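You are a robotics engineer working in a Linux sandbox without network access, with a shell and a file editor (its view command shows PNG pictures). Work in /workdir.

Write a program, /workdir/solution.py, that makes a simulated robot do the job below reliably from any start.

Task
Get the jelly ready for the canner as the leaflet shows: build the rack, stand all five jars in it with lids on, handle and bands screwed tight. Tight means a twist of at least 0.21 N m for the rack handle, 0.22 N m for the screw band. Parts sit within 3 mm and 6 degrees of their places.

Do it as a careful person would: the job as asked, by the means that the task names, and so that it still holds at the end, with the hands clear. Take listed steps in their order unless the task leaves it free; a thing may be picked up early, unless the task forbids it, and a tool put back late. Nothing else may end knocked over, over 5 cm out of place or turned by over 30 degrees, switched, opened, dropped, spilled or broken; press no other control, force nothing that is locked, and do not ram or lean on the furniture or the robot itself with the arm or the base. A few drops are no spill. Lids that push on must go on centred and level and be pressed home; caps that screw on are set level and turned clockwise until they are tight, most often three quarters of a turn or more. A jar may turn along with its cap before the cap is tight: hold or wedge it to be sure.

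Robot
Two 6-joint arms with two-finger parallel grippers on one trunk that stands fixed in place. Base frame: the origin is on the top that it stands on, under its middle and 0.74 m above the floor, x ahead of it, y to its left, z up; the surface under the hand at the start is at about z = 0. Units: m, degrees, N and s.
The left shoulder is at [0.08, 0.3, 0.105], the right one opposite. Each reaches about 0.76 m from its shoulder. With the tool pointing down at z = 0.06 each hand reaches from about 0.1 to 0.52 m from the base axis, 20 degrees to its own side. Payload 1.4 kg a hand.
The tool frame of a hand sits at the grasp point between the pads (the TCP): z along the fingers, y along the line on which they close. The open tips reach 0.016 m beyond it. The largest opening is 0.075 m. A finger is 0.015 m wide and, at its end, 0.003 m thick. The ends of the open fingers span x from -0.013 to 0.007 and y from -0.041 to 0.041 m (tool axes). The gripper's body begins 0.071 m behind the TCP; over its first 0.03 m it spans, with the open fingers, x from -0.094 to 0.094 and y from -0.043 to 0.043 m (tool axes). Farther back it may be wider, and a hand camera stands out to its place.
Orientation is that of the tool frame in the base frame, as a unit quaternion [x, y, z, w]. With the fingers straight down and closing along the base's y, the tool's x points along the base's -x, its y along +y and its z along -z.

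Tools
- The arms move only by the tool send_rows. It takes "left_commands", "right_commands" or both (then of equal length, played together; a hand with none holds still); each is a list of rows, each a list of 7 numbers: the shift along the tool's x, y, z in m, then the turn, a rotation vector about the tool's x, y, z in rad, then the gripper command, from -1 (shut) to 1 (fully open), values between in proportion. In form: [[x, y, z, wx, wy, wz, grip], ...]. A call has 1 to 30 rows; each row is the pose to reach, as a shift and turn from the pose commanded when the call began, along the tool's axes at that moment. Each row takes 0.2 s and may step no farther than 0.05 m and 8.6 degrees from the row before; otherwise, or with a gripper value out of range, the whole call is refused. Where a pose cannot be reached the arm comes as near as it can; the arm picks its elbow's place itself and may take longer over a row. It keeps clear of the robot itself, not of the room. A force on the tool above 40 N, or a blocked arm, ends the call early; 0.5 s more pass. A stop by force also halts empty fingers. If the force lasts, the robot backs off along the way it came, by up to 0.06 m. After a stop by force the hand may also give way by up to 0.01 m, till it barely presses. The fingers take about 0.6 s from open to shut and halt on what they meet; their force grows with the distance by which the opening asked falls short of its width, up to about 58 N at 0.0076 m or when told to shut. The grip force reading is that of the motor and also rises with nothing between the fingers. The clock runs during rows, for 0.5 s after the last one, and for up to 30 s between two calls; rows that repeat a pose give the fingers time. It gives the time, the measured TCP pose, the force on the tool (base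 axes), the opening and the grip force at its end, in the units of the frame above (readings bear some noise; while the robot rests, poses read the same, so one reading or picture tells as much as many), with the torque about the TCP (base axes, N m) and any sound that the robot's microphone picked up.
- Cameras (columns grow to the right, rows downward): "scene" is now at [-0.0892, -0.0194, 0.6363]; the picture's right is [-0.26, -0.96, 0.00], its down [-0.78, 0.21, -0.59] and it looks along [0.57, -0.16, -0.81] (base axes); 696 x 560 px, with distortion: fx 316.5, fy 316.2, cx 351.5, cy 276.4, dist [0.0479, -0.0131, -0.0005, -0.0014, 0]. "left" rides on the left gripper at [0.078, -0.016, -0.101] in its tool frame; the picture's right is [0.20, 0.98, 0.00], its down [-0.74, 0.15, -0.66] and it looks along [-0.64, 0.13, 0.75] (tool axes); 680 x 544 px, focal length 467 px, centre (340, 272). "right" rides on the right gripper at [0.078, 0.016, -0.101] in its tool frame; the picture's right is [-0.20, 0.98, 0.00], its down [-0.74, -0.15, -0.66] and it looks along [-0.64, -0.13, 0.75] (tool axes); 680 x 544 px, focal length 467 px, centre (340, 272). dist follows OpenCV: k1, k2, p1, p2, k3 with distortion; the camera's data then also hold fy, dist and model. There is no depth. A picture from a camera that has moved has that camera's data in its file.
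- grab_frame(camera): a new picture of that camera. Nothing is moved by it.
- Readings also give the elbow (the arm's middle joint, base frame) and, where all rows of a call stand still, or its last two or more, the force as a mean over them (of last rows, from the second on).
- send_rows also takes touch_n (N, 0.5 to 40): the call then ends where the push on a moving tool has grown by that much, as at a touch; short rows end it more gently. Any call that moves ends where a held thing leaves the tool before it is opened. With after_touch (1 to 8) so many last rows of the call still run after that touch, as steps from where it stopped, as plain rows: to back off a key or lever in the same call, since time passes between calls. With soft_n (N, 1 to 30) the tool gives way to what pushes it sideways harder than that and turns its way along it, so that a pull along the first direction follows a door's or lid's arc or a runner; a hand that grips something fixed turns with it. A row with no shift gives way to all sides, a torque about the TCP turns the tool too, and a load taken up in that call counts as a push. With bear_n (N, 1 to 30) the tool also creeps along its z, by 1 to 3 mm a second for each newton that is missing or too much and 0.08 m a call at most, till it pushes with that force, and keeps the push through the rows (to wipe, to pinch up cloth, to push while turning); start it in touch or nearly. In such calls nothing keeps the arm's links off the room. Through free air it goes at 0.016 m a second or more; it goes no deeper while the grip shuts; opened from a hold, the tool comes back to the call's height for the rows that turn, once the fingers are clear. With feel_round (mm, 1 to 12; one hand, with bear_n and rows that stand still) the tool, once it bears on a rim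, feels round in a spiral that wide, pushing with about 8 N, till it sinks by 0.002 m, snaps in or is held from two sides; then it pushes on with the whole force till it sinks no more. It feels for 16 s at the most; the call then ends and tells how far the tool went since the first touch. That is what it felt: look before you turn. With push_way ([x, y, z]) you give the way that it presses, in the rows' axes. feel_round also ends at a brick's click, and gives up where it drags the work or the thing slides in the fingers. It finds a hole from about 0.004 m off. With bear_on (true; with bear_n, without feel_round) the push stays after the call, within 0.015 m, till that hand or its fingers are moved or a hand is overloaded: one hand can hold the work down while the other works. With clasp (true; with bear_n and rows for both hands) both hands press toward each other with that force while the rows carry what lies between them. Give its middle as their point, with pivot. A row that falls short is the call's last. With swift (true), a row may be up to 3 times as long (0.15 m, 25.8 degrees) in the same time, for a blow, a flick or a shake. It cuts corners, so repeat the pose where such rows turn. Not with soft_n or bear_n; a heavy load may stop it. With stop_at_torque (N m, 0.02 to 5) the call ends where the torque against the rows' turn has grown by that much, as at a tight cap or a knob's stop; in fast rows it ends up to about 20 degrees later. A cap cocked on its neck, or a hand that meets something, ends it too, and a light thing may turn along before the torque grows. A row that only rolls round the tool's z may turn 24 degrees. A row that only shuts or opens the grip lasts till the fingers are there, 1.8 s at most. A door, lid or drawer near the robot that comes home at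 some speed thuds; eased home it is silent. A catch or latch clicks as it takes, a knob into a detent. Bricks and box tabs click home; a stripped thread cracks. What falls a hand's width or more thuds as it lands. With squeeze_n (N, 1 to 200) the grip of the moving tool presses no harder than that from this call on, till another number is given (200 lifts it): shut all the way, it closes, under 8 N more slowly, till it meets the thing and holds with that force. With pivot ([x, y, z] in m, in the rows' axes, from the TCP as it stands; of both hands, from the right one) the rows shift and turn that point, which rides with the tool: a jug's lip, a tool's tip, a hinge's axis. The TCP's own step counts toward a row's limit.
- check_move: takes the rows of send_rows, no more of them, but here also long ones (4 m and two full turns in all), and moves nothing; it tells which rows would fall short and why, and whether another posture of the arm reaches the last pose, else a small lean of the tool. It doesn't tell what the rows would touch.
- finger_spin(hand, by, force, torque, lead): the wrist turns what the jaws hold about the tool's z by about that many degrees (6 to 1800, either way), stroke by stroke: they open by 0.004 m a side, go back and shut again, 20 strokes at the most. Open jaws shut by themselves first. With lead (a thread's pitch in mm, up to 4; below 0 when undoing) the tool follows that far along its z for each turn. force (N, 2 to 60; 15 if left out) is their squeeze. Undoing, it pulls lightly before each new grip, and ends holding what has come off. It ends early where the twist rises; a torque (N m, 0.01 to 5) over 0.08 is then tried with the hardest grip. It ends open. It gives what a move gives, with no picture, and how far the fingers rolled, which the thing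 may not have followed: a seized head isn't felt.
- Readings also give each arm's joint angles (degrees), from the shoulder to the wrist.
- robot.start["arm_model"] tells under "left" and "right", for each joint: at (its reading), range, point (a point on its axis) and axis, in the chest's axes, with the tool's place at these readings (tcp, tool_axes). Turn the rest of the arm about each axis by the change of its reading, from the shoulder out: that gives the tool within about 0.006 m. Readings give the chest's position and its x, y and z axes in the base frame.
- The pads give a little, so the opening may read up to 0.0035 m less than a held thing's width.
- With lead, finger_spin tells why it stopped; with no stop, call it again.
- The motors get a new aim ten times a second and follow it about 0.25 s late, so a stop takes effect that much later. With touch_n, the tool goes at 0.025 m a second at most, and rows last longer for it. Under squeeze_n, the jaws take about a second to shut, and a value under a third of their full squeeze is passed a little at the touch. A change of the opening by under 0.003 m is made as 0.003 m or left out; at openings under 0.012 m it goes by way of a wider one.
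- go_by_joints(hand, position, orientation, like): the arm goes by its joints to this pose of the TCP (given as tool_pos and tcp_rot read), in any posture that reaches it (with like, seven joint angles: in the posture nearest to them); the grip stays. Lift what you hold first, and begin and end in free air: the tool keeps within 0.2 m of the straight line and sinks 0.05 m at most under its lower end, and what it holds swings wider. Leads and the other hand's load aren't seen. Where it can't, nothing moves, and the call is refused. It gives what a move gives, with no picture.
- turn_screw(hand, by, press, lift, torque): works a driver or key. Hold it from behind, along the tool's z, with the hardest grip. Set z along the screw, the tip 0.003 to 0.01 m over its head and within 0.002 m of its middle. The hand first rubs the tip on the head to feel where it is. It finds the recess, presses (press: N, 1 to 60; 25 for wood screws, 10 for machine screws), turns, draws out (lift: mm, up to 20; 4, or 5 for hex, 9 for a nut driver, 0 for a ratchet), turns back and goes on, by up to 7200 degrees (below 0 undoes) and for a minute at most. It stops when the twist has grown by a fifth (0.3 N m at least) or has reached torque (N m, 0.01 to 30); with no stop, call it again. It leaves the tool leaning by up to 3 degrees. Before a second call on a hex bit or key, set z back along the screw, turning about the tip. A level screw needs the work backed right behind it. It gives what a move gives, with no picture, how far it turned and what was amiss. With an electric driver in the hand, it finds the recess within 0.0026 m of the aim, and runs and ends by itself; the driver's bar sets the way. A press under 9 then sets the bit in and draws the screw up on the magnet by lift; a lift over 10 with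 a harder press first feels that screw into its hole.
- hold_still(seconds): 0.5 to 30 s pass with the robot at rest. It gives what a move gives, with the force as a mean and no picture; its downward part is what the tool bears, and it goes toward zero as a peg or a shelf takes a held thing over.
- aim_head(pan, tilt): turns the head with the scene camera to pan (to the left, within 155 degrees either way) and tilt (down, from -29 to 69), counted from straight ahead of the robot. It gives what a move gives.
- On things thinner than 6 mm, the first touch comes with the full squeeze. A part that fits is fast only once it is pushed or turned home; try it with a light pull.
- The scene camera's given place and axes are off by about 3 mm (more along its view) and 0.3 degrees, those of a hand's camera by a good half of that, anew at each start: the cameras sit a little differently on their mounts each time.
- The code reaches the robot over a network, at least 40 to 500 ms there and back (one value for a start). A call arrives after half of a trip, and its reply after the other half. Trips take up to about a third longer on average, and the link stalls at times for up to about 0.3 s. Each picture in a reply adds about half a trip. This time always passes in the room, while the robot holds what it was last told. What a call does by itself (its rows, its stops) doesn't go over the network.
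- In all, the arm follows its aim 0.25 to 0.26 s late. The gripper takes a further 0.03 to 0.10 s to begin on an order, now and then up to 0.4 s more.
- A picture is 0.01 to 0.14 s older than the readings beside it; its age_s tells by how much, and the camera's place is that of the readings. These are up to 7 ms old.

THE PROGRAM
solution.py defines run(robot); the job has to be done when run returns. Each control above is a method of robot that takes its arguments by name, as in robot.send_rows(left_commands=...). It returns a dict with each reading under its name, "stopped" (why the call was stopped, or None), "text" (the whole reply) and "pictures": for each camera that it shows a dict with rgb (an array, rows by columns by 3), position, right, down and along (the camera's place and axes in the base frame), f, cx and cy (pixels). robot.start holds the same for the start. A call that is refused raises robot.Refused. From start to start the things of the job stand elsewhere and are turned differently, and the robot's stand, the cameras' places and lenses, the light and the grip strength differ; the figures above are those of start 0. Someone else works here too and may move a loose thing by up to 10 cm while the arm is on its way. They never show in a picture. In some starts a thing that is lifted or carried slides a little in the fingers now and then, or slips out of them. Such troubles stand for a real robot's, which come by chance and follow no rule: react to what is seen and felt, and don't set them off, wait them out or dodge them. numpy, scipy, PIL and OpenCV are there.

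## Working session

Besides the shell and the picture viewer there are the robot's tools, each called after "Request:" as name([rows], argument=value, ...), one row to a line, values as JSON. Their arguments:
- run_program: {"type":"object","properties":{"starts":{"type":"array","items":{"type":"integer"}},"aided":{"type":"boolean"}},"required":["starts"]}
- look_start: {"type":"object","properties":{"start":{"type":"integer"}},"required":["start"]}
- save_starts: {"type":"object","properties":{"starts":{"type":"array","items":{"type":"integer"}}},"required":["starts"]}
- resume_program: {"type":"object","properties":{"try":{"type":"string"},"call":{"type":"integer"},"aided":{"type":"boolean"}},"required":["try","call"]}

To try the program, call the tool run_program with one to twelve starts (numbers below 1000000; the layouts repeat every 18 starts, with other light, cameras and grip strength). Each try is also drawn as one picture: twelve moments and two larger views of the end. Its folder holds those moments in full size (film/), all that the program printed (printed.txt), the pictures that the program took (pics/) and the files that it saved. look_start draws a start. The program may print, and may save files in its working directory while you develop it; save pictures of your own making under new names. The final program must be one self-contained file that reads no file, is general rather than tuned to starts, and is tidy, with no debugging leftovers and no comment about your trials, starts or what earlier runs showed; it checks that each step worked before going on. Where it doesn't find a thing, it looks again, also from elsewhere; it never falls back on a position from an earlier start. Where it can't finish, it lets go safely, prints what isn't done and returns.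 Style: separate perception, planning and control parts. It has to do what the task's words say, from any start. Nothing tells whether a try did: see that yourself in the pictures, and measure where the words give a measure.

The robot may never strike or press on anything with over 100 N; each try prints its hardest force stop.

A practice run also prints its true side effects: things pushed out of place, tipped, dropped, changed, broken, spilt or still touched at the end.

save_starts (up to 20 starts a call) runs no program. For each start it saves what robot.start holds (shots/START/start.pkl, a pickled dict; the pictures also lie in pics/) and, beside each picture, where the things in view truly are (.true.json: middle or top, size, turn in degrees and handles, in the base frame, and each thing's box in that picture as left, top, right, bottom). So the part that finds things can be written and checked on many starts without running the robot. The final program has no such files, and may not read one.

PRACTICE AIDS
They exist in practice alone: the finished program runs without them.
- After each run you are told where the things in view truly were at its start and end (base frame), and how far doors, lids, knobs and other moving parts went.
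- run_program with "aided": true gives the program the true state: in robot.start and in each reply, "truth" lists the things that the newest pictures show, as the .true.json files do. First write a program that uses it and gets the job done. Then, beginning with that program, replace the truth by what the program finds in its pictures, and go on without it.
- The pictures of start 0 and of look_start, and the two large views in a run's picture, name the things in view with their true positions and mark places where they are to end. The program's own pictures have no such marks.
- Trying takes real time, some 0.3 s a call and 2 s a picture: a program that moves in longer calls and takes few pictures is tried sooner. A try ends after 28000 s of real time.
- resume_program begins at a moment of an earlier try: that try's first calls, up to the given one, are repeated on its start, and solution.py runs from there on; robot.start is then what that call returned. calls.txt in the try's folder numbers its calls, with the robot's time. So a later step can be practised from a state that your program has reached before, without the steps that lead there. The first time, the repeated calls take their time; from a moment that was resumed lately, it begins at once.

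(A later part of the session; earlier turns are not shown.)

```bash
cd /workdir; cat dev/src/31_plan*; cat dev/watch.py; cat dev/lib.py; cat dev/n.sh; cat tmp/sub.py
```

```text
# ---------------------------------------------------------------------------
# Planning: grasps, and the hops by which a part gets to its place
# ---------------------------------------------------------------------------

CROWDING_COSTS = (0, 0.7, 2.5, 7)
HOP_COST = 3.0
APPROACH, HOVER = 0.06, 0.016
BAND_TILT, TWIST, FIRST_TURN = np.radians([9, 33, 70])
END_FOR_END = pose(rot((0, np.pi, 0)), 0.026 * UP)    # the spacer is the same either way up


@dataclass
class Spot:
    """A pose for a part: its place in the rack if that has a number, else somewhere to rest on the way."""

    frame: np.ndarray
    place: int = None
    cost: float = 0.0


@dataclass
class Hop:
    """One arm takes a part, which lies at `frame`, and brings it to a spot."""

    part: Part
    frame: np.ndarray
    side: str
    grip: Grip
    tool: np.ndarray
    spot: Spot
    cost: float


def grasp(grip, lean, phase=0):
    """The tool's pose in the frame of a part that it holds."""
    return backed(tool_pose(grip.height * UP, np.radians(phase), np.radians(lean)), grip.depth)


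def turned(tool, frame, angle):
    """The tool's pose after the part at `frame` has been turned about its axis."""
    return frame @ pose(rot(UP * angle)) @ inverse(frame) @ tool


def tipped(tool, centre, angle):
    """The tool's pose when it leans farther by turning about a point."""
    return pose(rot(-angle * tool[:3, 1]), centre) @ shifted(tool, -centre)


def lifted(frame, tool):
    """The tool's pose after it has lifted a part from where it stood or lay."""
    return backed(tool, 0, 0.025) if abs(frame[2, 2]) > 0.7 else backed(tool, 0.02, 0.012)


def picking_poses(kind, frame, tool):
    return [backed(tool, 0, 0.004), backed(tool, APPROACH), backed(tool, APPROACH / 2), lifted(frame, tool)]


def seating_poses(kind, frame, tool):
    poses = [backed(tool, 0, 0.002), backed(tool, 0, kind.entry - kind.seat + HOVER), backed(tool, 0.035)]
    if kind is HANDLE:
        poses += [backed(turned(tool, frame, -FIRST_TURN * part), 0, 0.005) for part in (0.35, 0.7, 1.05)]
    if kind is BAND:
        poses.append(backed(tipped(tool, frame[:3, 3], BAND_TILT), 0, 0.01))
    return poses


def strain(q, tool):
    """How awkward a posture is."""
    spare = np.minimum(q - JOINT_LOW, JOINT_HIGH - q)
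    return 0.25 * q[5] ** 2 + 0.6 * q[4] ** 2 + 3 * tool[2, 1] ** 2 + 5 * np.sum(np.maximum(0.25 - spare, 0))


def stance(model, kind, grip, spot, hold, room):
    """The cost and the tool pose of the best way round to hold a part so at a spot."""
    mover, options, best = Mover(model, grip.opening), [], (np.inf, None)
    passes = picking_poses if spot.place is None else seating_poses
    for k in range(kind.folds):
        tool = spot.frame @ pose(rot(UP * 2 * np.pi * k / kind.folds)) @ hold
        if abs(tool[2, 1]) < 0.52 and (q := model.joints(tool, 0.07)) is not None:
            options.append((strain(q, tool), k, tool))
    for cost, _, tool in sorted(options):
        worst = 0
        for passed in passes(kind, spot.frame, tool):
            if worst >= len(CROWDING_COSTS) or cost + CROWDING_COSTS[worst] >= best[0]:
                break
            worst = max(worst, mover.crowding(passed, room, 0.04)[0])
        if worst < len(CROWDING_COSTS) and cost + CROWDING_COSTS[worst] < best[0]:
            best = cost + CROWDING_COSTS[worst], tool
    return best


def parked(side):
    """A pose in which an arm hides nothing of the work from the head."""
    return forward(side, np.radians([112 * np.sign(BASES[side][1]), 10, -15, -15, 0, 0]))


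def lookouts(model):
    """Poses from which a hand's camera sees the table, first of all what the arm's base hides from the head."""
    base = BASES[model.side]
    for radius, height, lean in ((0.15, 0.15, -0.12), (0.34, 0.2, 0.35)):
        for swing in np.radians([60, 5, -50]) * np.sign(base[1]):
            tools = (tool_pose(base + (radius + more) * heading(swing) + height * UP, swing, lean + more)
                     for more in np.arange(0, 0.1, 0.01))
            yield from itertools.islice((tool for tool in tools if model.joints(tool, 0.05) is not None), 1)


def plate_lookouts(model, middle):
    """Unlike postures in which a hand's camera sees the plate."""
    toward, far = bearing(middle - BASES[model.side]), distance(middle, BASES[model.side])
    for turn, back, height, lean in ((0, 0.14, 0.17, 10), (-55, 0.08, 0.16, 12), (-30, 0.04, 0.15, 25), (0, 0.18, 0.21, 25),
                                     (30, 0.04, 0.15, 25), (55, 0.08, 0.16, 12), (0, 0.08, 0.14, 5)):
        yaw = toward + np.radians(turn) * min(1, 0.3 / far) ** 1.5
        tools = (pose(rot(np.radians(lean + 40 * more) * heading(toward - np.pi / 2)) @ tool_pose(0, yaw)[:3, :3],
                      middle - (back + more) * heading(yaw) + height * UP) for more in np.arange(0, 0.3, 0.01))
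        yield from itertools.islice((tool for tool in tools if model.joints(tool, 0.05) is not None), 1)


class Planner:
    def __init__(self, world, models):
        self.world, self.models = world, models

    def seat_room(self, kind, place):
        """The room without what belongs in this place."""
        return Room(self.world.columns(skip=place) if kind.count > 1 else self.world.columns(without=kind))

    def free_points(self, room, radius, count):
        """Level spots near the rack that have free space of this radius and more round them."""
        world, sides = self.world, [mat[1, 3] for mat in self.world.mats]
        free = cv2.distanceTransform((room.tops[-1] < MAT_TOP + 1e-3).view(np.uint8), cv2.DIST_L2, 5) * Room.CELL
        points = np.array([(x, y, 0) for x in np.arange(0.13, world.leaflet[0, 3] - 0.05, 0.015)
                           for y in np.arange(min(sides) - 0.1, max(sides) + 0.1, 0.015)])
        from_rack = np.hypot(*(points - world.rack[:3, 3])[:, :2].T)
        spare = np.minimum(free[room.cells(points)], from_rack - PLATE_RADIUS) - radius
        chosen = []
        for k in np.argsort(from_rack - 2 * np.minimum(spare, 0.05)):
            if (len(chosen) < count and spare[k] > 0.02 and abs(world.inside_mat(points[k])) > min(radius, 0.045) + 0.012
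                    and all(distance(points[k], other) > 0.065 for other in chosen)):
                chosen.append(points[k] + world.ground(points[k]) * UP)
        return chosen

    def rests(self, part, room):
        """Spots where a part may be set down on its way. A lid can only be taken up again from a puck."""
        kind = part.kind
        if kind is LID:
            taken = [other.middle for other in self.world.loose if other is not part]
            return [Spot(pose(place=puck * (1, 1, 0) + (PUCK_TOP + 0.002) * UP)) for puck in self.world.pucks
                    if all(distance(puck, other) > 0.045 for other in taken)]
        spots = [Spot(pose(place=point), cost=2 * (kind is HANDLE)) for point in self.free_points(room, kind.hull[0][0], 14)]
        if kind in (SPACER, HANDLE):
            half = kind.hull[-1][2] / 2
            spots += [Spot(shifted(rest, point), cost=1) for point in self.free_points(room, half + 0.01, 5)
                      for rest in lying(half, kind.hull[-1][0], range(0, 360, 45))]
        return spots

    def nearest_rest(self, side, cargo, grip):
        """The best spot for setting down what a hand holds, or None."""
        room = Room(self.world.columns())
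        options = [(stance(self.models[side], cargo.kind, grip, spot, inverse(cargo.frame), room)[0] + spot.cost, spot)
                   for spot in self.rests(cargo, room)]
        return min((option for option in options if option[0] < np.inf), key=first, default=(0, None))[1]

    def holds(self, kind, spot, room):
        """For each arm and grasp, the cost and the tool pose of holding a part at this spot."""
        found = {}
        for side, grip in itertools.product(SIDES, kind.grips if spot.place is None else kind.grips[:1]):
            if distance(spot.frame[:3, 3], BASES[side]) > 0.72:
                continue
            for lean, phase in itertools.product(grip.leans, range(0, 360 // kind.folds, 12)):
                hold = grasp(grip, lean, phase)
                if (kind.shape.contains(apply(hold, hand_points(side, grip.width + 0.003))).any()
                        or spot.place is not None and not kind.seat_leans[0] <= lean <= kind.seat_leans[1]):
                    continue
                cost, tool = stance(self.models[side], kind, grip, spot, hold, room)
                if tool is not None:
                    slant = np.arccos(-tool[2, 2]) if spot.place is None else 1.5 * np.radians(lean)
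                    found[side, grip, lean, phase] = cost + spot.cost + slant ** 2, tool
        return found

    def next_hop(self, kind, places):
        """The first hop of the cheapest way to get one of the loose parts of a kind into one of these places."""
        parts = [part for part in self.world.loose if part.kind is kind]
        rooms = {part: Room(self.world.columns(part)) for part in parts}
        picks = [(part, frame, self.holds(kind, Spot(frame), rooms[part])) for part in parts
                 for frame in [part.frame] + [part.frame @ END_FOR_END] * (kind is SPACER)]
        picks, onward = [pick for pick in picks if pick[2]], {}
        for place in places:
            spot = Spot(self.world.rack @ self.world.seat(kind, place), place)
            self.merge(onward, spot, self.holds(kind, spot, self.seat_room(kind, place)), 0)
        best = self.cheapest(picks, onward)
        if not picks or best and best.cost < 2 * HOP_COST:
            return best
        part = min(picks, key=lambda pick: min(map(first, pick[2].values())))[0]
        rests = [(spot, self.holds(kind, spot, rooms[part])) for spot in self.rests(part, rooms[part])]
        for _ in range(3):
            before = dict(onward)
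            for spot, holds in rests:
                rest = min((cost + before[key][0] for key, (cost, _) in holds.items() if key in before), default=np.inf)
                self.merge(onward, spot, holds, rest + HOP_COST)
        by_rests = self.cheapest([pick for pick in picks if pick[0] is part], onward)
        return min(filter(None, (best, by_rests)), key=lambda hop: hop.cost, default=None)

    @staticmethod
    def merge(onward, spot, holds, rest):
        """Notes this spot as the one to go to with each grasp for which it is the cheapest so far."""
        for key, (cost, _) in holds.items():
            if cost + rest < onward.get(key, (np.inf,))[0]:
                onward[key] = cost + rest, spot

    @staticmethod
    def cheapest(picks, onward):
        hops = [Hop(part, frame, *key[:2], tool, onward[key][1], cost + onward[key][0])
                for part, frame, holds in picks for key, (cost, tool) in holds.items() if key in onward]
        return min(hops, key=lambda hop: hop.cost, default=None)

    def turning(self, kind, place, frame):
        """The arm, tool pose and angle for the longest clockwise strokes on a part in the rack, or None."""
        room, options, step = self.seat_room(kind, place), [], np.pi / 18
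        for side, lean in itertools.product(SIDES, LEANS):
            mover = Mover(self.models[side], kind.grips[0].width + 0.01)
            tools = [turned(frame @ grasp(kind.grips[0], lean), frame, -k * step) for k in range(36)]
            crowding = np.array([max(mover.crowding(passed, room, 0.07)[0] for passed in (tool, backed(tool, 0.025)))
                                 for tool in tools])
            for start, count in itertools.product(range(36), range(3, 19 if kind is HANDLE else 10)):
                if (worst := np.roll(crowding, -start)[:count + 1].max()) < len(CROWDING_COSTS):
                    middle = tools[(start + count // 2) % 36]
                    cost = (25 / count + CROWDING_COSTS[int(worst)] + 2 * np.radians(lean) ** 2
                            + strain(solve_joints(side, middle), middle))
                    options.append((cost, side, tools[start], count * step))
        return min(options, key=first)[1:] if options else None

    def lifts(self, place):
        """The arms and tool poses that can take a sealed jar out of its ring, the best first."""
        spot = Spot(self.world.rack @ self.world.placed[JAR, place], place)
        holds = self.holds(SEALED_JAR, spot, self.seat_room(JAR, place))
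        return [(key[0], tool) for key, (_, tool) in sorted(holds.items(), key=lambda item: item[1][0])]

    def meeting(self, side, held, room):
        """Where one hand can twist a jar's band while the other holds its glass.

        Returns the first one's pose and the other's in the jar's frame, or None."""
        other = opposite(side)
        twister = Mover(self.models[side], SEALED_JAR.grips[0].width + 0.01, Part(SEALED_JAR, held))
        bare, holder = Mover(self.models[side], SEALED_JAR.grips[0].width + 0.01), Mover(self.models[other], FULL_OPENING)
        best = 0.012, None
        for tilt, z, x, y in itertools.product((35, 50), (0.08, 0.11, 0.14), (0.2, 0.16, 0.24, 0.28), (0.06, 0.12, 0, -0.06)):
            foot = np.array([x, np.sign(BASES[side][1]) * y, z])
            toward = bearing(foot - BASES[other])
            jar = pose(rot(np.radians(tilt) * heading(toward + np.pi / 2)), foot)
            for lean in (85, 70):
                hold = jar @ grasp(GLASS_GRIP, lean + tilt, np.degrees(toward))
                crowding, q = holder.crowding(hold, room, 0.15)
                if crowding or holder.crowding(backed(hold, APPROACH), room, 0.1)[0]:
                    continue
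                body = cKDTree(holder.body(hold, q))
                for spin in np.radians(range(0, 360, 20)):
                    tools = [turned(jar @ inverse(held), jar, spin - angle) for angle in (0, TWIST / 2, TWIST)]
                    states = [twister.crowding(tool, room, 0.1) for tool in tools]
                    if not any(crowding for crowding, _ in states):
                        arms = np.vstack([bare.body(tool, q) for tool, (_, q) in zip(tools, states)])
                        between = body.query(arms, distance_upper_bound=0.04)[0].min()
                        best = max(best, (min(between, 0.04), (tools[0], inverse(jar) @ hold)), key=first)
            if best[0] > 0.026:
                break
        return best[1]



# ---- development only ----
import pickle, time, traceback
np.set_printoptions(precision=2, suppress=True, linewidth=220)
TRUE_NAMES = {'jar': 'jelly'}
class Watch:
    log = []; truth = []; t = 0; ncall = 0; npic = 0; job = None; lines = []; t0 = time.time(); marks = []
def _fmt(k, v):
    if k in ('truth', 'truth2'):
        kind, F = v; name = kind if isinstance(kind, str) else TRUE_NAMES.get(kind.name, kind.name)
        c = F[:3, 3] if isinstance(kind, str) else Part(kind, F).middle
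        ts = sorted([t for t in Watch.truth if name in t['name']], key=lambda t: distance(t['centre'], c))[:1]
        return ''.join('T[%s %+.0f,%+.0f z%.0f y%d t%d]' % (name[:3], *((np.array(t['centre']) - c)[:2] * 1e3), 1e3 * t['foot_top_z'][0], t['yaw'], t['tilt']) for t in ts)
    if k == 'hop':
        held = inverse(v.tool) @ v.frame
        return '%s grip%d lean%.0f from %s to %s %s cost %.1f q%s' % (v.side, v.part.kind.grips.index(v.grip), np.degrees(np.arctan2(-held[0, 2], -held[2, 2])), _fmt('', v.frame), v.spot.place, _fmt('', v.spot.frame), v.cost, np.degrees(solve_joints(v.side, v.tool)).round().astype(int))
    if k == 'world':
        return ' '.join('%s%s(%.0f,%.0f)' % (p.kind.name[0], '' if p.upright else '_', *p.middle[:2] * 1e3) for p in v.loose)
    if k == 'trace': return ' < '.join('%s:%d' % (f.name, f.lineno) for f in traceback.extract_tb(__import__('sys').exc_info()[2])[::-1])
    if isinstance(v, np.ndarray) and v.shape == (4, 4): return '(%.0f,%.0f,%.1f t%.0f)' % (*v[:3, 3] * 1e3, np.degrees(np.arccos(np.clip(v[2, 2], -1, 1))))
    if isinstance(v, np.ndarray) and v.shape == (6,) and k in ('moved', 'miss', 'off'): return '%s=(%.1f %.1f %.1f|%.1f %.1f %.1f)' % (k, *v[:3] * 1e3, *np.degrees(v[3:]))
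    if isinstance(v, np.ndarray): return '%s=[%s]' % (k, ' '.join(('%.1f' if np.abs(v).max() > 2 else '%.2f') % x for x in v.ravel()))
    return '%s=%.2f' % (k, v) if isinstance(v, float) else '%s=%s' % (k, v)
def note(*words, **kw):
    line = '%5.0f #%d p%d ' % (Watch.t, Watch.ncall, Watch.npic) + ' '.join(words) + ' ' + ' '.join(_fmt(k, v) for k, v in kw.items())
    Watch.lines.append(line)
    if Watch.job:
        with open('notes.txt', 'a') as f: f.write(line + '\n')
def dump_world(w):
    P = lambda p: (p.kind.name, p.frame.copy(), p.sure)
    return dict(mats=w.mats, leaflet=w.leaflet, rack=w.rack, cloth=w.cloth, pucks=list(w.pucks), loose=[P(p) for p in w.loose], ghosts=[P(p) for p in w.ghosts],
                placed={(k.name, p): f for (k, p), f in w.placed.items()}, tight={(k.name, p) for k, p in w.tight}, lifted=w.lifted)
class Spy:
    def __init__(s, robot): s._r = robot; s.start = robot.start; s.Refused = robot.Refused
    def __getattr__(s, name):
        f = getattr(s._r, name)
        def g(**kw):
            r = f(**kw); Watch.ncall += 1; Watch.t = r.get('t', Watch.t)
            if r.get('truth') is not None: Watch.truth = r['truth']
            if r.get('sound'): note('SOUND', str(r['sound']))
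            if r.get('pictures'):
                Watch.npic += 1; job = Watch.job
                Watch.log.append(dict(npic=Watch.npic, ncall=Watch.ncall, t=Watch.t, truth=r.get('truth'), pic={c: {k: v for k, v in p.items() if k != 'rgb'} for c, p in r['pictures'].items()}, world=dump_world(job.world),
                    state={side: dict(tool=h.tool, q=h.q, cam=h.tool @ h.model.mount, width=h.width, values=h.model.values, cargo=h.cargo and (h.cargo.kind.name, h.cargo.frame.copy(), h.cargo.kind is SEALED_JAR)) for side, h in job.hands.items()}))
                if Watch.npic % 20 == 0: pickle.dump(Watch.log, open('log.pkl', 'wb'))
            return r
        return g
def watch(job):
    Watch.job = job; job.link.robot = Spy(job.link.robot)
_run = run
def run(robot):
    try: _run(robot)
    finally:
        pickle.dump(Watch.log, open('log.pkl', 'wb')); print('t=%.0f calls=%d pics=%d real=%.0f' % (Watch.t, Watch.ncall, Watch.npic, time.time() - Watch.t0))
import sys, glob, os, pickle, cv2, numpy as np
np.set_printoptions(precision=3,suppress=True,linewidth=190)
exec(''.join(open(f).read() for f in sorted(glob.glob('/workdir/dev/src/*.py'))))
def load(run):
    run=sorted(glob.glob(f'/workdir/runs/{run}*'))[0]
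    log=pickle.load(open(run+'/log.pkl','rb'))
    fs=sorted([f for f in glob.glob(f'{run}/pics/*.png') if not os.path.basename(f).startswith('000_')],key=lambda f:int(os.path.basename(f).split('_')[0]))
    pics=[e for e in log if 'pic' in e]
    fs=fs[len(fs)-len(pics):]
    for e,f in zip(pics,fs):
        e['cam']=list(e['pic'])[0]; e['p']=e['pic'][e['cam']]; e['file']=f
    return log,[None]+pics
def picture(e): return dict(e['p'],rgb=cv2.imread(e['file'])[:,:,::-1].copy())
def view_of(e):
    v=View(picture(e),e['state'][e['cam']]['cam'] if e['cam']!='scene' and 'state' in e else None)
    return v
def grid(ims,cols,out):
    ims=list(ims)
    while len(ims)%cols: ims.append(np.zeros_like(ims[0]))
    cv2.imwrite(f'/workdir/tmp/{out}.png',np.vstack([np.hstack(ims[i:i+cols]) for i in range(0,len(ims),cols)])[:,:,::-1])
def show(v,items,Z=3,S=110,c=None,asp=.7):
    P=[trace(v,sh,F)[1] for sh,F in items]; c=np.vstack(P).mean(0).round() if c is None else np.array(c)
    im=cv2.warpAffine(v.rgb,np.array([[Z,0,-Z*(c[0]-S)+(Z-1)/2],[0,Z,-Z*(c[1]-S*asp)+(Z-1)/2]],float),(int(2*S*Z),int(2*asp*S*Z)),flags=cv2.INTER_CUBIC)
    for px,col in zip(P,((0,0,255),(0,255,0),(255,0,255),(0,255,255))*9):
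        for p in px: cv2.circle(im,tuple(((p-(c-(S,S*asp)))*Z+(Z-1)/2).round().astype(int)),2 if Z>2 else 1,col,-1)
    return im
def hview(e):
    v=view_of(e); st=e['state'][e['cam']]; hide_hand(v,st['tool'],st['width']); return v,st['tool']
def world_of(e):
    w=World(); d=e['world']; K={k.name:k for k in KINDS}
    w.mats,w.leaflet,w.rack,w.cloth,w.pucks=d['mats'],d['leaflet'],d['rack'],d['cloth'],d['pucks']
    w.loose=[Part(K[n],F,s) for n,F,s in d['loose']]; w.ghosts=[Part(K[n],F,s) for n,F,s in d['ghosts']]
    w.placed={(K[n],p):F for (n,p),F in d['placed'].items()}; w.tight={(K[n],p) for n,p in d['tight']}; w.lifted=d['lifted']
    return w
def note(*a,**k): pass
def loose_of(w,kind,near=None):
    ps=[p for p in w.loose if p.kind is kind]
    return ps[0] if near is None else min(ps,key=lambda p:distance(p.middle,near))
def tru(e,name): return [(t['centre'],t['yaw'],t['tilt']) for t in e['truth'] if name in t['name']]
#!/bin/bash
# n.sh run [from to] : notes without routine lines
awk -v a=${2:-0} -v b=${3:-99999} '$1>=a && $1<=b' /workdir/runs/$1*/notes.txt | grep -v -E " (go|survey) " | sed -e 's/  */ /g' | cut -c1-${W:-190}
def sub(f,a,b,n=1):
    p='/workdir/dev/src/'+f if not f.startswith('/') else f; s=open(p).read(); assert s.count(a)>=1,(f,a); open(p,'w').write(s.replace(a,b) if n==0 else s.replace(a,b,n))
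def between(f,a,b,new):
    p='/workdir/dev/src/'+f if not f.startswith('/') else f; s=open(p).read(); i=s.index(a); j=s.index(b,i+1) if b else len(s); open(p,'w').write(s[:i]+new+s[j:])
```

```bash
cd /workdir; ls runs | tail -12; ls runs/037_start1* ; ls runs/037_start1*/film; nproc; free -g
```

```text
031_start2
032_start2
033_start2
034_start2
035_start2
036_start2
036_start5
037_start0
037_start1
037_start2
037_start5
038_start2
calls.txt
film
film.png
log.pkl
notes.txt
pics
printed.txt
solution.py
00_0s.png
01_80s.png
02_204s.png
03_372s.png
04_590s.png
05_831s.png
06_1013s.png
07_1346s.png
08_1489s.png
09_1743s.png
10_2151s.png
11_2391s.png
2
               total        used        free      shared  buff/cache   available
Mem:               3           0           3           0           0           3
Swap:              0           0           0
```

View /workdir/start0/pics/000_scene.png

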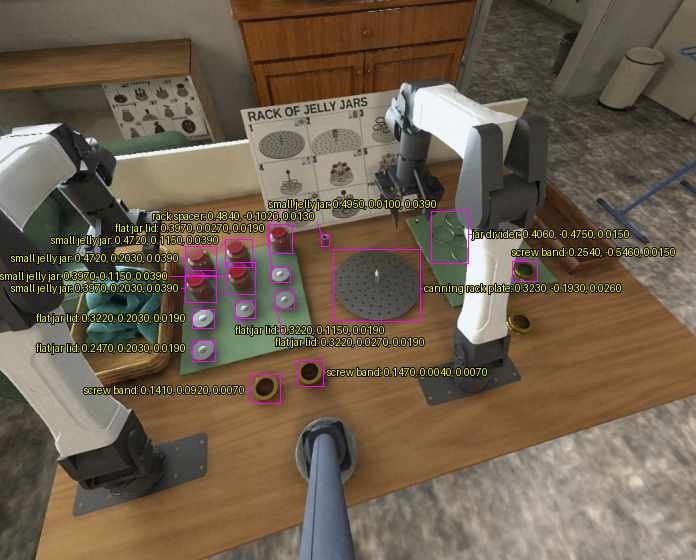

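```bash
cd /workdir; W=170 dev/n.sh 037_start1 1480 2400 | head -150
```

```text
 1482 #880 p154 racked fit=0.74 moved=(0.2 -0.4 -1.0|0.0 -0.0 0.0)
 1484 #881 p154 at miss=(0.2 0.8 -0.3|0.1 0.0 0.1)
 1486 #882 p154 shut width=48.70
 1489 #883 p154 stroke deg=79.26 z=61.09 force=[-3.5 1.7 7.4] torque=[-0.18 -0.15 0.09] T[ban -147,+113 z8 y-176 t0] T[pla -29,-64 z0 y-160 t0]
 1494 #887 p155 racked fit=0.73 moved=(0.4 0.2 -0.9|0.0 -0.0 0.0)
 1496 #888 p155 at miss=(-0.7 0.5 -0.5|-0.2 0.4 0.3)
 1498 #889 p155 shut width=48.70
 1501 #890 p155 stroke deg=79.26 z=60.17 force=[-2.0 0.5 6.9] torque=[-0.05 -0.21 0.11] T[ban -148,+112 z8 y-176 t0] T[pla -30,-65 z0 y-160 t0]
 1506 #894 p156 racked fit=0.72 moved=(-0.6 -0.3 -0.7|-0.0 -0.0 -0.0)
 1508 #895 p156 at miss=(-0.3 1.3 -0.1|-0.0 -0.0 0.3)
 1510 #896 p156 shut width=47.90
 1513 #897 p156 stroke deg=79.06 z=59.50 force=[-2.3 0.9 8.5] torque=[0.01 -0.08 0.12] T[ban -147,+113 z8 y-176 t0] T[pla -29,-64 z0 y-160 t0]
 1518 #901 p157 racked fit=0.72 moved=(1.0 -0.5 -1.1|-0.0 -0.0 -0.0)
 1520 #902 p157 at miss=(-0.8 0.3 -1.8|0.1 0.4 -0.0)
 1522 #903 p157 shut width=48.90
 1525 #904 p157 stroke deg=79.36 z=58.41 force=[-4.1 0.6 8.0] torque=[-0.09 -0.23 0.11] T[ban -148,+113 z8 y-176 t0] T[pla -30,-64 z0 y-160 t0]
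 1531 #908 p158 racked fit=0.70 moved=(-0.0 0.7 -0.7|0.0 -0.0 -0.0)
 1532 #909 p158 at miss=(-0.6 0.9 0.2|0.1 0.1 0.1)
 1534 #910 p158 shut width=48.30
 1537 #911 p158 stroke deg=79.02 z=57.67 force=[1.0 1.1 8.7] torque=[-0.15 -0.16 0.07] T[ban -148,+113 z8 y-176 t0] T[pla -30,-64 z0 y-160 t0]
 1543 #915 p159 racked fit=0.74 moved=(-1.0 -0.4 -0.0|-0.0 0.0 -0.0)
 1546 #917 p159 at miss=(-0.0 -0.1 0.7|-0.0 0.2 0.2)
 1548 #918 p159 shut width=48.30
 1551 #919 p159 stroke deg=79.14 z=57.64 force=[-4.2 0.9 7.1] torque=[-0.09 -0.06 0.14] T[ban -147,+113 z8 y-176 t0] T[pla -29,-64 z0 y-160 t0]
 1556 #923 p160 racked fit=0.71 moved=(0.6 -1.0 0.3|0.0 0.0 -0.0)
 1558 #924 p160 at miss=(-0.4 0.8 -1.0|-0.1 0.1 0.1)
 1559 #925 p160 shut width=48.90
 1563 #926 p160 stroke deg=79.17 z=57.90 force=[-4.1 2.0 8.2] torque=[-0.13 -0.16 0.11] T[ban -147,+114 z8 y-176 t0] T[pla -29,-63 z0 y-160 t0]
 1566 #929 p160 LIFT left q=[0.1 26.5 -4.2 -16.5 8.1 -54.1] (174,37,195.7 t142)
 1569 #931 p161 locate jar fit=0.74 (400,240,6.3 t1) moved=(2.7 -0.8 0.3|1.0 0.1 -0.0) T[jel -5,-0 z6 y84 t0]
 1572 #932 p161 at miss=(-0.3 0.1 0.0|0.1 0.1 0.3)
 1573 #933 p161 shut width=48.90
 1575 #935 p162 follows fits=[0.44 0.55]
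 1588 #940 p163 in hand jar fit=0.79 moved=(-1.6 0.5 -0.1|-0.7 -1.1 -0.1)
 1588 #940 p163 SETBACK the right arm finds no free way go:1884 < tighten_band:2304 < persist:2353
 1608 #943 p164 in hand jar fit=0.72 moved=(0.0 -0.0 0.4|0.1 0.4 0.0)
 1608 #943 p164 rack fit=0.51 moved=(-0.8 -1.7 0.0|-0.0 0.2 -0.3)
 1608 #943 p164 aim miss=(-1.4 -3.1 0.0|0.3 0.1 -0.2)
 1611 #945 p165 in hand jar fit=0.73 moved=(0.0 0.0 0.0|-0.0 0.1 -0.0)
 1611 #945 p165 rack fit=0.48 moved=(1.1 -0.4 -0.2|-0.1 0.1 -0.2)
 1611 #945 p165 aim miss=(1.7 -1.9 0.0|0.1 0.0 -0.4)
 1614 #947 p166 in hand jar fit=0.72 moved=(0.0 -0.1 -0.1|0.1 -0.1 0.0)
 1614 #947 p166 rack fit=0.49 moved=(-0.9 -0.3 0.0|-0.1 0.1 -0.1)
 1614 #947 p166 aim miss=(-0.5 -0.1 -0.0|0.1 0.0 -0.1)
 1618 #949 p166 trim n=2 miss=[0.14 0.01]
 1628 #958 p166 descend lags=[1.2 -1.4 -0.0 -0.1 1.3 -0.1 -0.5 -2.2 -0.9]
 1631 #960 p166 slid above=-0.41
 1644 #966 p166 TURNING left deg=80.00 q=[-3.4 12.8 10.8 -23.6 0.0 -107.5]
 1651 #968 p167 racked fit=0.63 moved=(3.9 -0.7 -2.4|-0.1 -0.1 -0.0)
 1653 #969 p167 at miss=(-0.7 0.1 -1.6|-0.1 0.4 0.2)
 1655 #970 p167 shut width=48.30
 1658 #971 p167 stroke deg=79.38 z=59.55 force=[0.7 0.6 7.5] torque=[-0.04 -0.07 0.11] T[ban -147,+115 z8 y-176 t0] T[pla -29,-62 z0 y-160 t0]
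 1664 #975 p168 racked fit=0.69 moved=(0.9 0.1 -1.5|0.1 -0.0 -0.0)
 1665 #976 p168 at miss=(-0.4 0.3 -1.5|-0.1 0.3 0.1)
 1667 #977 p168 shut width=48.50
 1670 #978 p168 stroke deg=79.46 z=58.08 force=[-3.5 1.9 7.7] torque=[-0.12 -0.27 0.09] T[ban -148,+115 z8 y-176 t0] T[pla -30,-62 z0 y-160 t0]
 1676 #982 p169 racked fit=0.73 moved=(-0.8 0.5 -0.4|0.1 -0.0 0.0)
 1678 #983 p169 at miss=(-0.3 0.4 0.1|-0.2 0.1 0.1)
 1679 #984 p169 shut width=48.90
 1682 #985 p169 stroke deg=79.39 z=57.69 force=[0.7 1.6 8.3] torque=[-0.08 -0.06 0.11] T[ban -147,+114 z8 y-176 t0] T[pla -29,-63 z0 y-160 t0]
 1688 #989 p170 racked fit=0.73 moved=(0.0 0.3 0.2|0.0 0.0 -0.0)
 1690 #990 p170 at miss=(0.4 0.4 0.1|-0.1 -0.2 0.2)
 1691 #991 p170 shut width=47.90
 1694 #992 p170 stroke deg=79.41 z=57.92 force=[-4.0 1.2 6.3] torque=[-0.17 -0.29 0.13] T[ban -147,+114 z8 y-176 t0] T[pla -29,-63 z0 y-160 t0]
 1700 #996 p171 racked fit=0.71 moved=(0.9 -0.5 -0.1|0.0 0.1 0.0)
 1702 #997 p171 at miss=(0.9 0.4 0.4|-0.1 -0.2 -0.0)
 1703 #998 p171 shut width=48.70
 1707 #999 p171 stroke deg=79.22 z=57.79 force=[-1.5 -0.5 7.9] torque=[-0.05 -0.06 0.12] T[ban -148,+114 z8 y-176 t0] T[pla -30,-63 z0 y-160 t0]
 1712 #1003 p172 racked fit=0.75 moved=(0.1 -1.6 -0.2|0.0 0.0 -0.0)
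 1714 #1004 p172 at miss=(-0.4 0.7 0.2|-0.0 -0.0 -0.0)
 1716 #1005 p172 shut width=48.70
 1719 #1006 p172 stroke deg=79.18 z=57.57 force=[-4.1 1.5 7.4] torque=[-0.08 -0.13 0.10] T[ban -148,+116 z8 y-176 t0] T[pla -30,-61 z0 y-160 t0]
 1724 #1010 p173 racked fit=0.71 moved=(-0.2 0.5 -0.0|0.0 0.0 -0.0)
 1726 #1011 p173 at miss=(-0.0 0.5 0.6|-0.1 -0.1 0.3)
 1728 #1012 p173 shut width=47.70
 1731 #1013 p173 stroke deg=79.17 z=57.56 force=[-3.4 1.7 7.0] torque=[-0.08 -0.22 0.05] T[ban -148,+115 z8 y-176 t0] T[pla -30,-62 z0 y-160 t0]
 1736 #1017 p174 racked fit=0.74 moved=(1.4 1.2 0.2|-0.0 -0.0 -0.0)
 1738 #1018 p174 at miss=(0.2 -0.6 -0.3|-0.0 -0.0 0.0)
 1740 #1019 p174 shut width=48.90
 1743 #1020 p174 stroke deg=79.48 z=57.75 force=[-1.8 1.1 7.1] torque=[0.00 -0.16 0.05] T[ban -149,+114 z8 y-176 t0] T[pla -31,-63 z0 y-160 t0]
 1748 #1024 p175 racked fit=0.74 moved=(-1.2 -0.8 -0.2|-0.0 0.1 0.0)
 1750 #1025 p175 at miss=(-0.6 -0.6 1.2|-0.1 0.2 -0.0)
 1752 #1026 p175 shut width=48.50
 1755 #1027 p175 stroke deg=79.55 z=57.60 force=[-2.6 0.7 6.5] torque=[-0.03 -0.25 0.13] T[ban -148,+115 z8 y-176 t0] T[pla -30,-62 z0 y-160 t0]
 1759 #1030 p175 LIFT left q=[-0.3 26.7 -4.5 -16.3 8.1 -54.0] (174,37,195.7 t142)
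 1763 #1033 p176 locate jar fit=0.68 (400,237,6.8 t0) moved=(3.3 -0.5 0.8|-0.0 -0.2 -0.0) T[jel -4,-0 z6 y91 t0]
 1765 #1034 p176 at miss=(-0.6 0.1 0.2|0.1 0.0 0.0)
 1767 #1035 p176 shut width=48.50
 1769 #1037 p177 follows fits=[0.34 0.43]
 1781 #1042 p178 in hand jar fit=0.79 moved=(-1.5 0.4 0.2|-0.5 -0.9 -0.1)
 1781 #1042 p178 SETBACK the right arm finds no free way go:1884 < tighten_band:2304 < persist:2353
 1802 #1045 p179 in hand jar fit=0.74 moved=(0.2 -0.0 0.1|-0.0 0.2 -0.0)
 1802 #1045 p179 rack fit=0.49 moved=(1.0 0.7 0.6|-0.2 -0.0 -0.1)
 1802 #1045 p179 aim miss=(0.5 0.5 -0.0|0.2 0.1 -0.1)
 1809 #1048 p179 trim n=3 miss=[0.20 0.37]
 1818 #1057 p179 descend lags=[0.25 0.21 1.11 -0.60 -1.53 -0.11 -0.80 0.72 0.40]
 1822 #1059 p179 slid above=-0.45
 1833 #1064 p179 TURNING left deg=80.00 q=[-3.3 13.0 10.5 -23.6 0.0 -107.3]
 1840 #1066 p180 racked fit=0.62 moved=(4.1 -1.4 -2.7|-0.1 -0.1 0.0)
 1842 #1067 p180 at miss=(-0.0 0.9 -0.6|0.0 -0.4 0.0)
 1844 #1068 p180 shut width=48.90
 1847 #1069 p180 stroke deg=79.43 z=59.25 force=[-4.1 1.3 7.0] torque=[-0.02 -0.25 0.09] T[ban -148,+115 z8 y-176 t0] T[pla -30,-62 z0 y-160 t0]
 1853 #1073 p181 racked fit=0.73 moved=(-1.0 -0.9 -1.6|-0.0 -0.0 0.0)
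 1855 #1074 p181 at miss=(0.0 0.2 1.1|-0.0 0.0 0.1)
 1856 #1075 p181 shut width=48.50
 1860 #1076 p181 stroke deg=79.34 z=57.65 force=[-4.7 3.1 7.0] torque=[-0.14 -0.23 0.12] T[ban -147,+116 z8 y-176 t0] T[pla -29,-61 z0 y-160 t0]
 1865 #1080 p182 racked fit=0.72 moved=(0.6 -0.6 -0.2|0.0 0.0 0.0)
 1867 #1081 p182 at miss=(-0.2 -0.3 -0.5|-0.2 0.4 -0.1)
 1869 #1082 p182 shut width=48.30
 1872 #1083 p182 stroke deg=79.16 z=57.46 force=[0.1 1.1 8.5] torque=[-0.07 0.01 0.08] T[ban -148,+116 z8 y-176 t0] T[pla -30,-61 z0 y-160 t0]
 1877 #1087 p183 racked fit=0.73 moved=(0.4 -0.7 0.3|0.0 -0.0 -0.0)
 1879 #1088 p183 at miss=(0.2 1.1 0.2|-0.1 -0.3 0.2)
 1881 #1089 p183 shut width=48.90
 1884 #1090 p183 stroke deg=79.41 z=57.79 force=[0.6 1.1 10.6] torque=[-0.08 -0.09 0.15] T[ban -148,+117 z8 y-176 t0] T[pla -30,-60 z0 y-160 t0]
 1890 #1094 p184 racked fit=0.72 moved=(-1.0 -1.4 -0.1|-0.1 -0.0 -0.0)
 1891 #1095 p184 at miss=(-0.3 -0.6 1.3|-0.4 -0.1 0.2)
 1893 #1096 p184 shut width=48.10
 1896 #1097 p184 stroke deg=79.10 z=57.70 force=[-3.7 1.3 7.1] torque=[-0.10 -0.17 0.08] T[ban -147,+118 z8 y-176 t0] T[pla -29,-59 z0 y-160 t0]
 1902 #1101 p185 racked fit=0.73 moved=(0.4 0.4 -0.3|-0.0 0.0 0.0)
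 1903 #1102 p185 at miss=(-0.9 0.7 -1.1|0.1 0.1 0.1)
 1905 #1103 p185 shut width=48.50
 1908 #1104 p185 stroke deg=78.99 z=57.36 force=[-1.1 -0.7 7.8] torque=[-0.09 -0.14 0.14] T[ban -148,+118 z8 y-176 t0] T[pla -30,-59 z0 y-160 t0]
 1914 #1108 p186 racked fit=0.72 moved=(1.3 0.9 0.3|0.1 0.0 0.0)
 1916 #1109 p186 at miss=(0.5 -0.1 -0.5|-0.0 0.2 -0.0)
 1917 #1110 p186 shut width=48.90
 1920 #1111 p186 stroke deg=79.10 z=57.66 force=[-0.2 0.9 8.0] torque=[-0.03 -0.18 0.10] T[ban -149,+117 z8 y-176 t0] T[pla -31,-60 z0 y-160 t0]
 1926 #1115 p187 racked fit=0.73 moved=(0.7 -0.8 -0.0|0.0 0.0 -0.0)
 1928 #1116 p187 at miss=(-0.2 0.8 -0.9|-0.0 0.1 0.2)
 1929 #1117 p187 shut width=47.70
 1933 #1118 p187 stroke deg=78.94 z=57.66 force=[-3.5 1.2 7.4] torque=[-0.19 -0.20 0.14] T[ban -150,+118 z8 y-176 t0] T[pla -32,-59 z0 y-160 t0]
 1938 #1122 p188 racked fit=0.72 moved=(2.3 0.9 0.1|0.1 0.0 -0.0)
 1940 #1123 p188 at miss=(-0.1 -0.7 -0.9|-0.2 0.0 -0.1)
 1942 #1124 p188 shut width=48.70
 1945 #1125 p188 stroke deg=79.23 z=57.71 force=[1.2 0.3 8.3] torque=[-0.07 -0.13 0.12] T[ban -152,+117 z8 y-176 t0] T[pla -34,-60 z0 y-160 t0]
 1948 #1128 p188 LIFT left q=[0.8 24.1 -0.7 -18.8 8.9 -62.9] (174,37,195.6 t141)
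 1953 #1131 p189 locate jar fit=0.72 (406,237,6.2 t1) moved=(8.1 -1.7 0.2|0.5 -0.3 0.0) T[jel -6,-1 z6 y110 t0]
 1954 #1133 p190 locate jar fit=0.71 (405,237,6.7 t0) moved=(-0.9 -0.1 0.5|0.2 -0.2 -0.0) T[jel -5,-1 z6 y110 t0]
 1958 #1135 p190 at miss=(-0.7 0.8 -1.4|-0.0 0.0 0.1)
 1960 #1136 p190 shut width=47.90
 1961 #1138 p191 follows fits=[0.49 0.48]
 1976 #1143 p192 in hand jar fit=0.79 moved=(-1.8 0.3 0.4|-0.5 -0.9 -0.1)
 1976 #1143 p192 SETBACK the right arm finds no free way go:1884 < tighten_band:2304 < persist:2353
 1998 #1148 p193 in hand jar fit=0.72 moved=(0.0 0.0 0.5|0.1 0.4 0.0)
 1998 #1148 p193 rack fit=0.32 moved=(1.9 0.0 -0.1|0.3 0.1 -0.6)
 1998 #1148 p193 aim miss=(1.4 -1.3 0.0|0.6 0.7 -0.7)
 2011 #1155 p193 trim n=7 miss=[0.16 -0.34]
 2020 #1164 p193 descend lags=[1.29 -0.83 -0.70 -1.00 0.12 0.62 -0.65 -0.07 -0.50]
 2024 #1166 p193 slid above=-0.06
 2036 #1172 p193 TURNING left deg=80.00 q=[-3.2 13.7 9.7 -23.4 -0.0 -106.7]
 2043 #1174 p194 racked fit=0.65 moved=(3.4 -1.4 -2.5|-0.1 -0.1 0.0)
```

View /workdir/runs/037_start1/film.png

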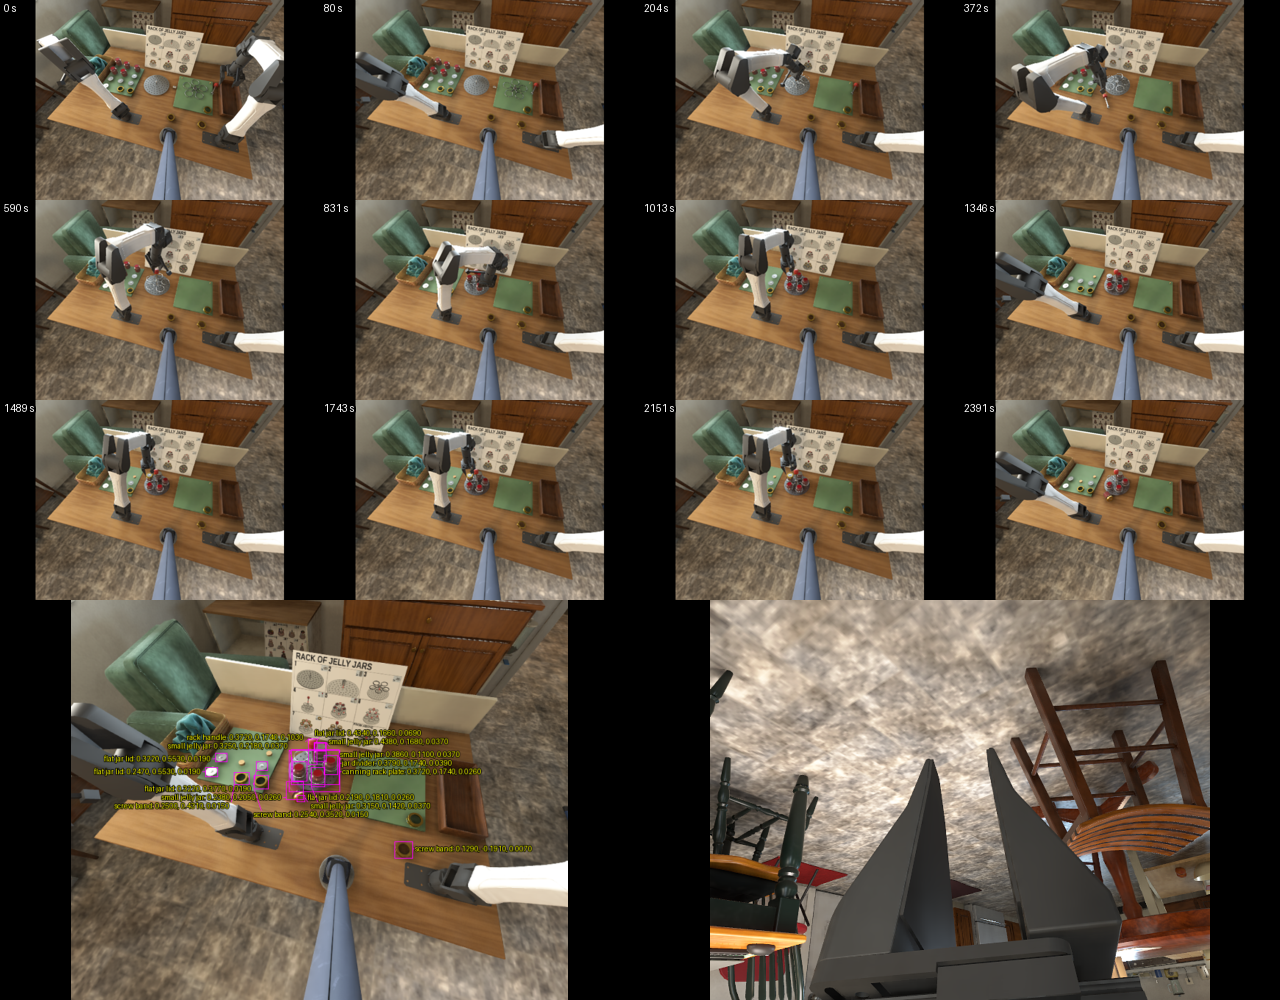

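```bash
cd /workdir; ls dev; for r in runs/0[0-3]*; do echo "$r $(head -c 150 $r/printed.txt | head -1)"; done | head -50
```

```text
a2.py
a3.py
a4.py
ana.py
build.sh
cal5.py
cal6.py
common.py
crop.py
dry.py
e1.py
e2.py
e3.py
e4.py
e5.py
e6.py
exp_base.py
fing.py
fitkin.py
geo.py
kin.py
lib.py
lint.py
mont.py
n.sh
scenes.py
spy.py
src
sv1.py
t1.py
t10.py
t10_.py
t11.py
t11_.py
t12.py
t12_.py
t13.py
t13_.py
t14.py
t14_.py
t15.py
t15_.py
t16.py
t16_.py
t2.py
t2_.py
t3.py
t3_.py
t4.py
t4_.py
t5.py
t5_.py
t6.py
t6_.py
t7.py
t7_.py
t8.py
t8_.py
t9.py
t9_.py
tb.py
tc.py
watch.py
x1.py
runs/002_start15 
runs/003_start0 ['Refused', 'start']
runs/004_start0 t: 1.1
runs/005_start0 pic 1 right plate
runs/005_start12 pic 1 right plate
runs/005_start30 pic 1 right plate
runs/006_start15 plate 1.28 0.67
runs/007_start0 
runs/007_start1 
runs/007_start2 
runs/007_start3 
runs/007_start4 
runs/007_start5 
runs/007_start6 
runs/007_start7 
runs/007_start8 
runs/008_start10 
runs/008_start11 
runs/008_start12 
runs/008_start13 
runs/008_start14 
runs/008_start15 
runs/008_start16 
runs/008_start17 
runs/008_start9 
runs/009_start1 
runs/009_start5 
runs/009_start8 
runs/010_start5 
runs/011_start5 
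runs/012_start15 cal [66, 65, 34, 65, 31, 62, 67, 63, 62, 28, 57, 41, 66, 66] [1.  0.2 0.6 0.9 1.4 1.  0.7 1.4 1.  0.2 0.8 0.8 0.4 0.5] [0.3241 0.0546] 0.5
runs/013_start2 cal [65, 67, 42, 68, 38, 62, 65] [0.7 0.4 0.2 0.8 0.4 0.4 0.4] [ 343.1 -126.8] 0.3
runs/014_start2 [False, False, False, False, True, True, True, True]
runs/015_start2 [False, False, False, False, True, True, True, True]
runs/016_start2 [False, False, False, False, True, True, True, True]
runs/017_start2    turn -30 got -29.4 [ -5.6  -2.9 -11.5] F [-3.7 -4.  -2.6] Tz 0.09 None None
runs/018_start2  seen [ 474.1 -526.8    8.3] tilt [ 0.1 -0. ] 0.68
runs/019_start2 0.0304
runs/020_start2 plate 45 [ 341.6 -128.5    6.1] tilt [ 0.1 -0. ]
runs/021_start2 plate 44 [ 341.3 -128.2    6. ] tilt [ 0.2 -0. ]
runs/022_start2 cal [66, 67, 43, 68, 36, 62, 65] [0.8 0.3 0.2 1.3 0.4 0.3 0.5] [ 343.1 -126.6] 0.3
runs/023_start2 [0, -10, 10, -20, 20, -30, 30, -40, 40, -50, 50, -60, 60, -70, 70, -80, 80] [0, -10, 10, -20, 20, -30, -40, -50]
runs/024_start2 [band [199, 170] z[0, 25] y175 t13] [band [150, 85] z[0, 14] y-103 t0]
runs/025_start2 [band [199, 170] z[0, 25] y175 t13] [band [150, 85] z[0, 14] y-103 t0] [band [200, -343] z[8, 22] y-7 t0]
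runs/026_start2 4 1 [ 0.01  0.03  0.02  0.01  0.01 -0.01 -0.01  0.45  0.53  0.53  0.53  0.53  0.53  0.53] lag 0.44 others [ 0.13 -0.05 -0.09  0.53  0.02  0.  ]
runs/026_start5 4 1 [ 0.02 -0.02 -0.01 -0.01  0.    0.    0.    0.27  0.26  0.39  0.4   0.39  0.39  0.41] lag 0.58 others [-0.05  0.02 -0.03  0.41 -0.03  0.03]
runs/027_start2 wrist z rms [0.6 0.8 0.7 0.8 0.5]
runs/027_start4 wrist z rms [1.1 1.4 1.3 1.2 1.1]
runs/028_start2 []
runs/029_start2   12 got -11.6 Tz 0.09 Fz 9.9 dz 2.2 band(280,-149) z67 y-148 t4 jell(281,-148) z6 y-102 t1 []head: cannot open 'runs/002_start15/printed.txt' for reading: No such file or directory
```

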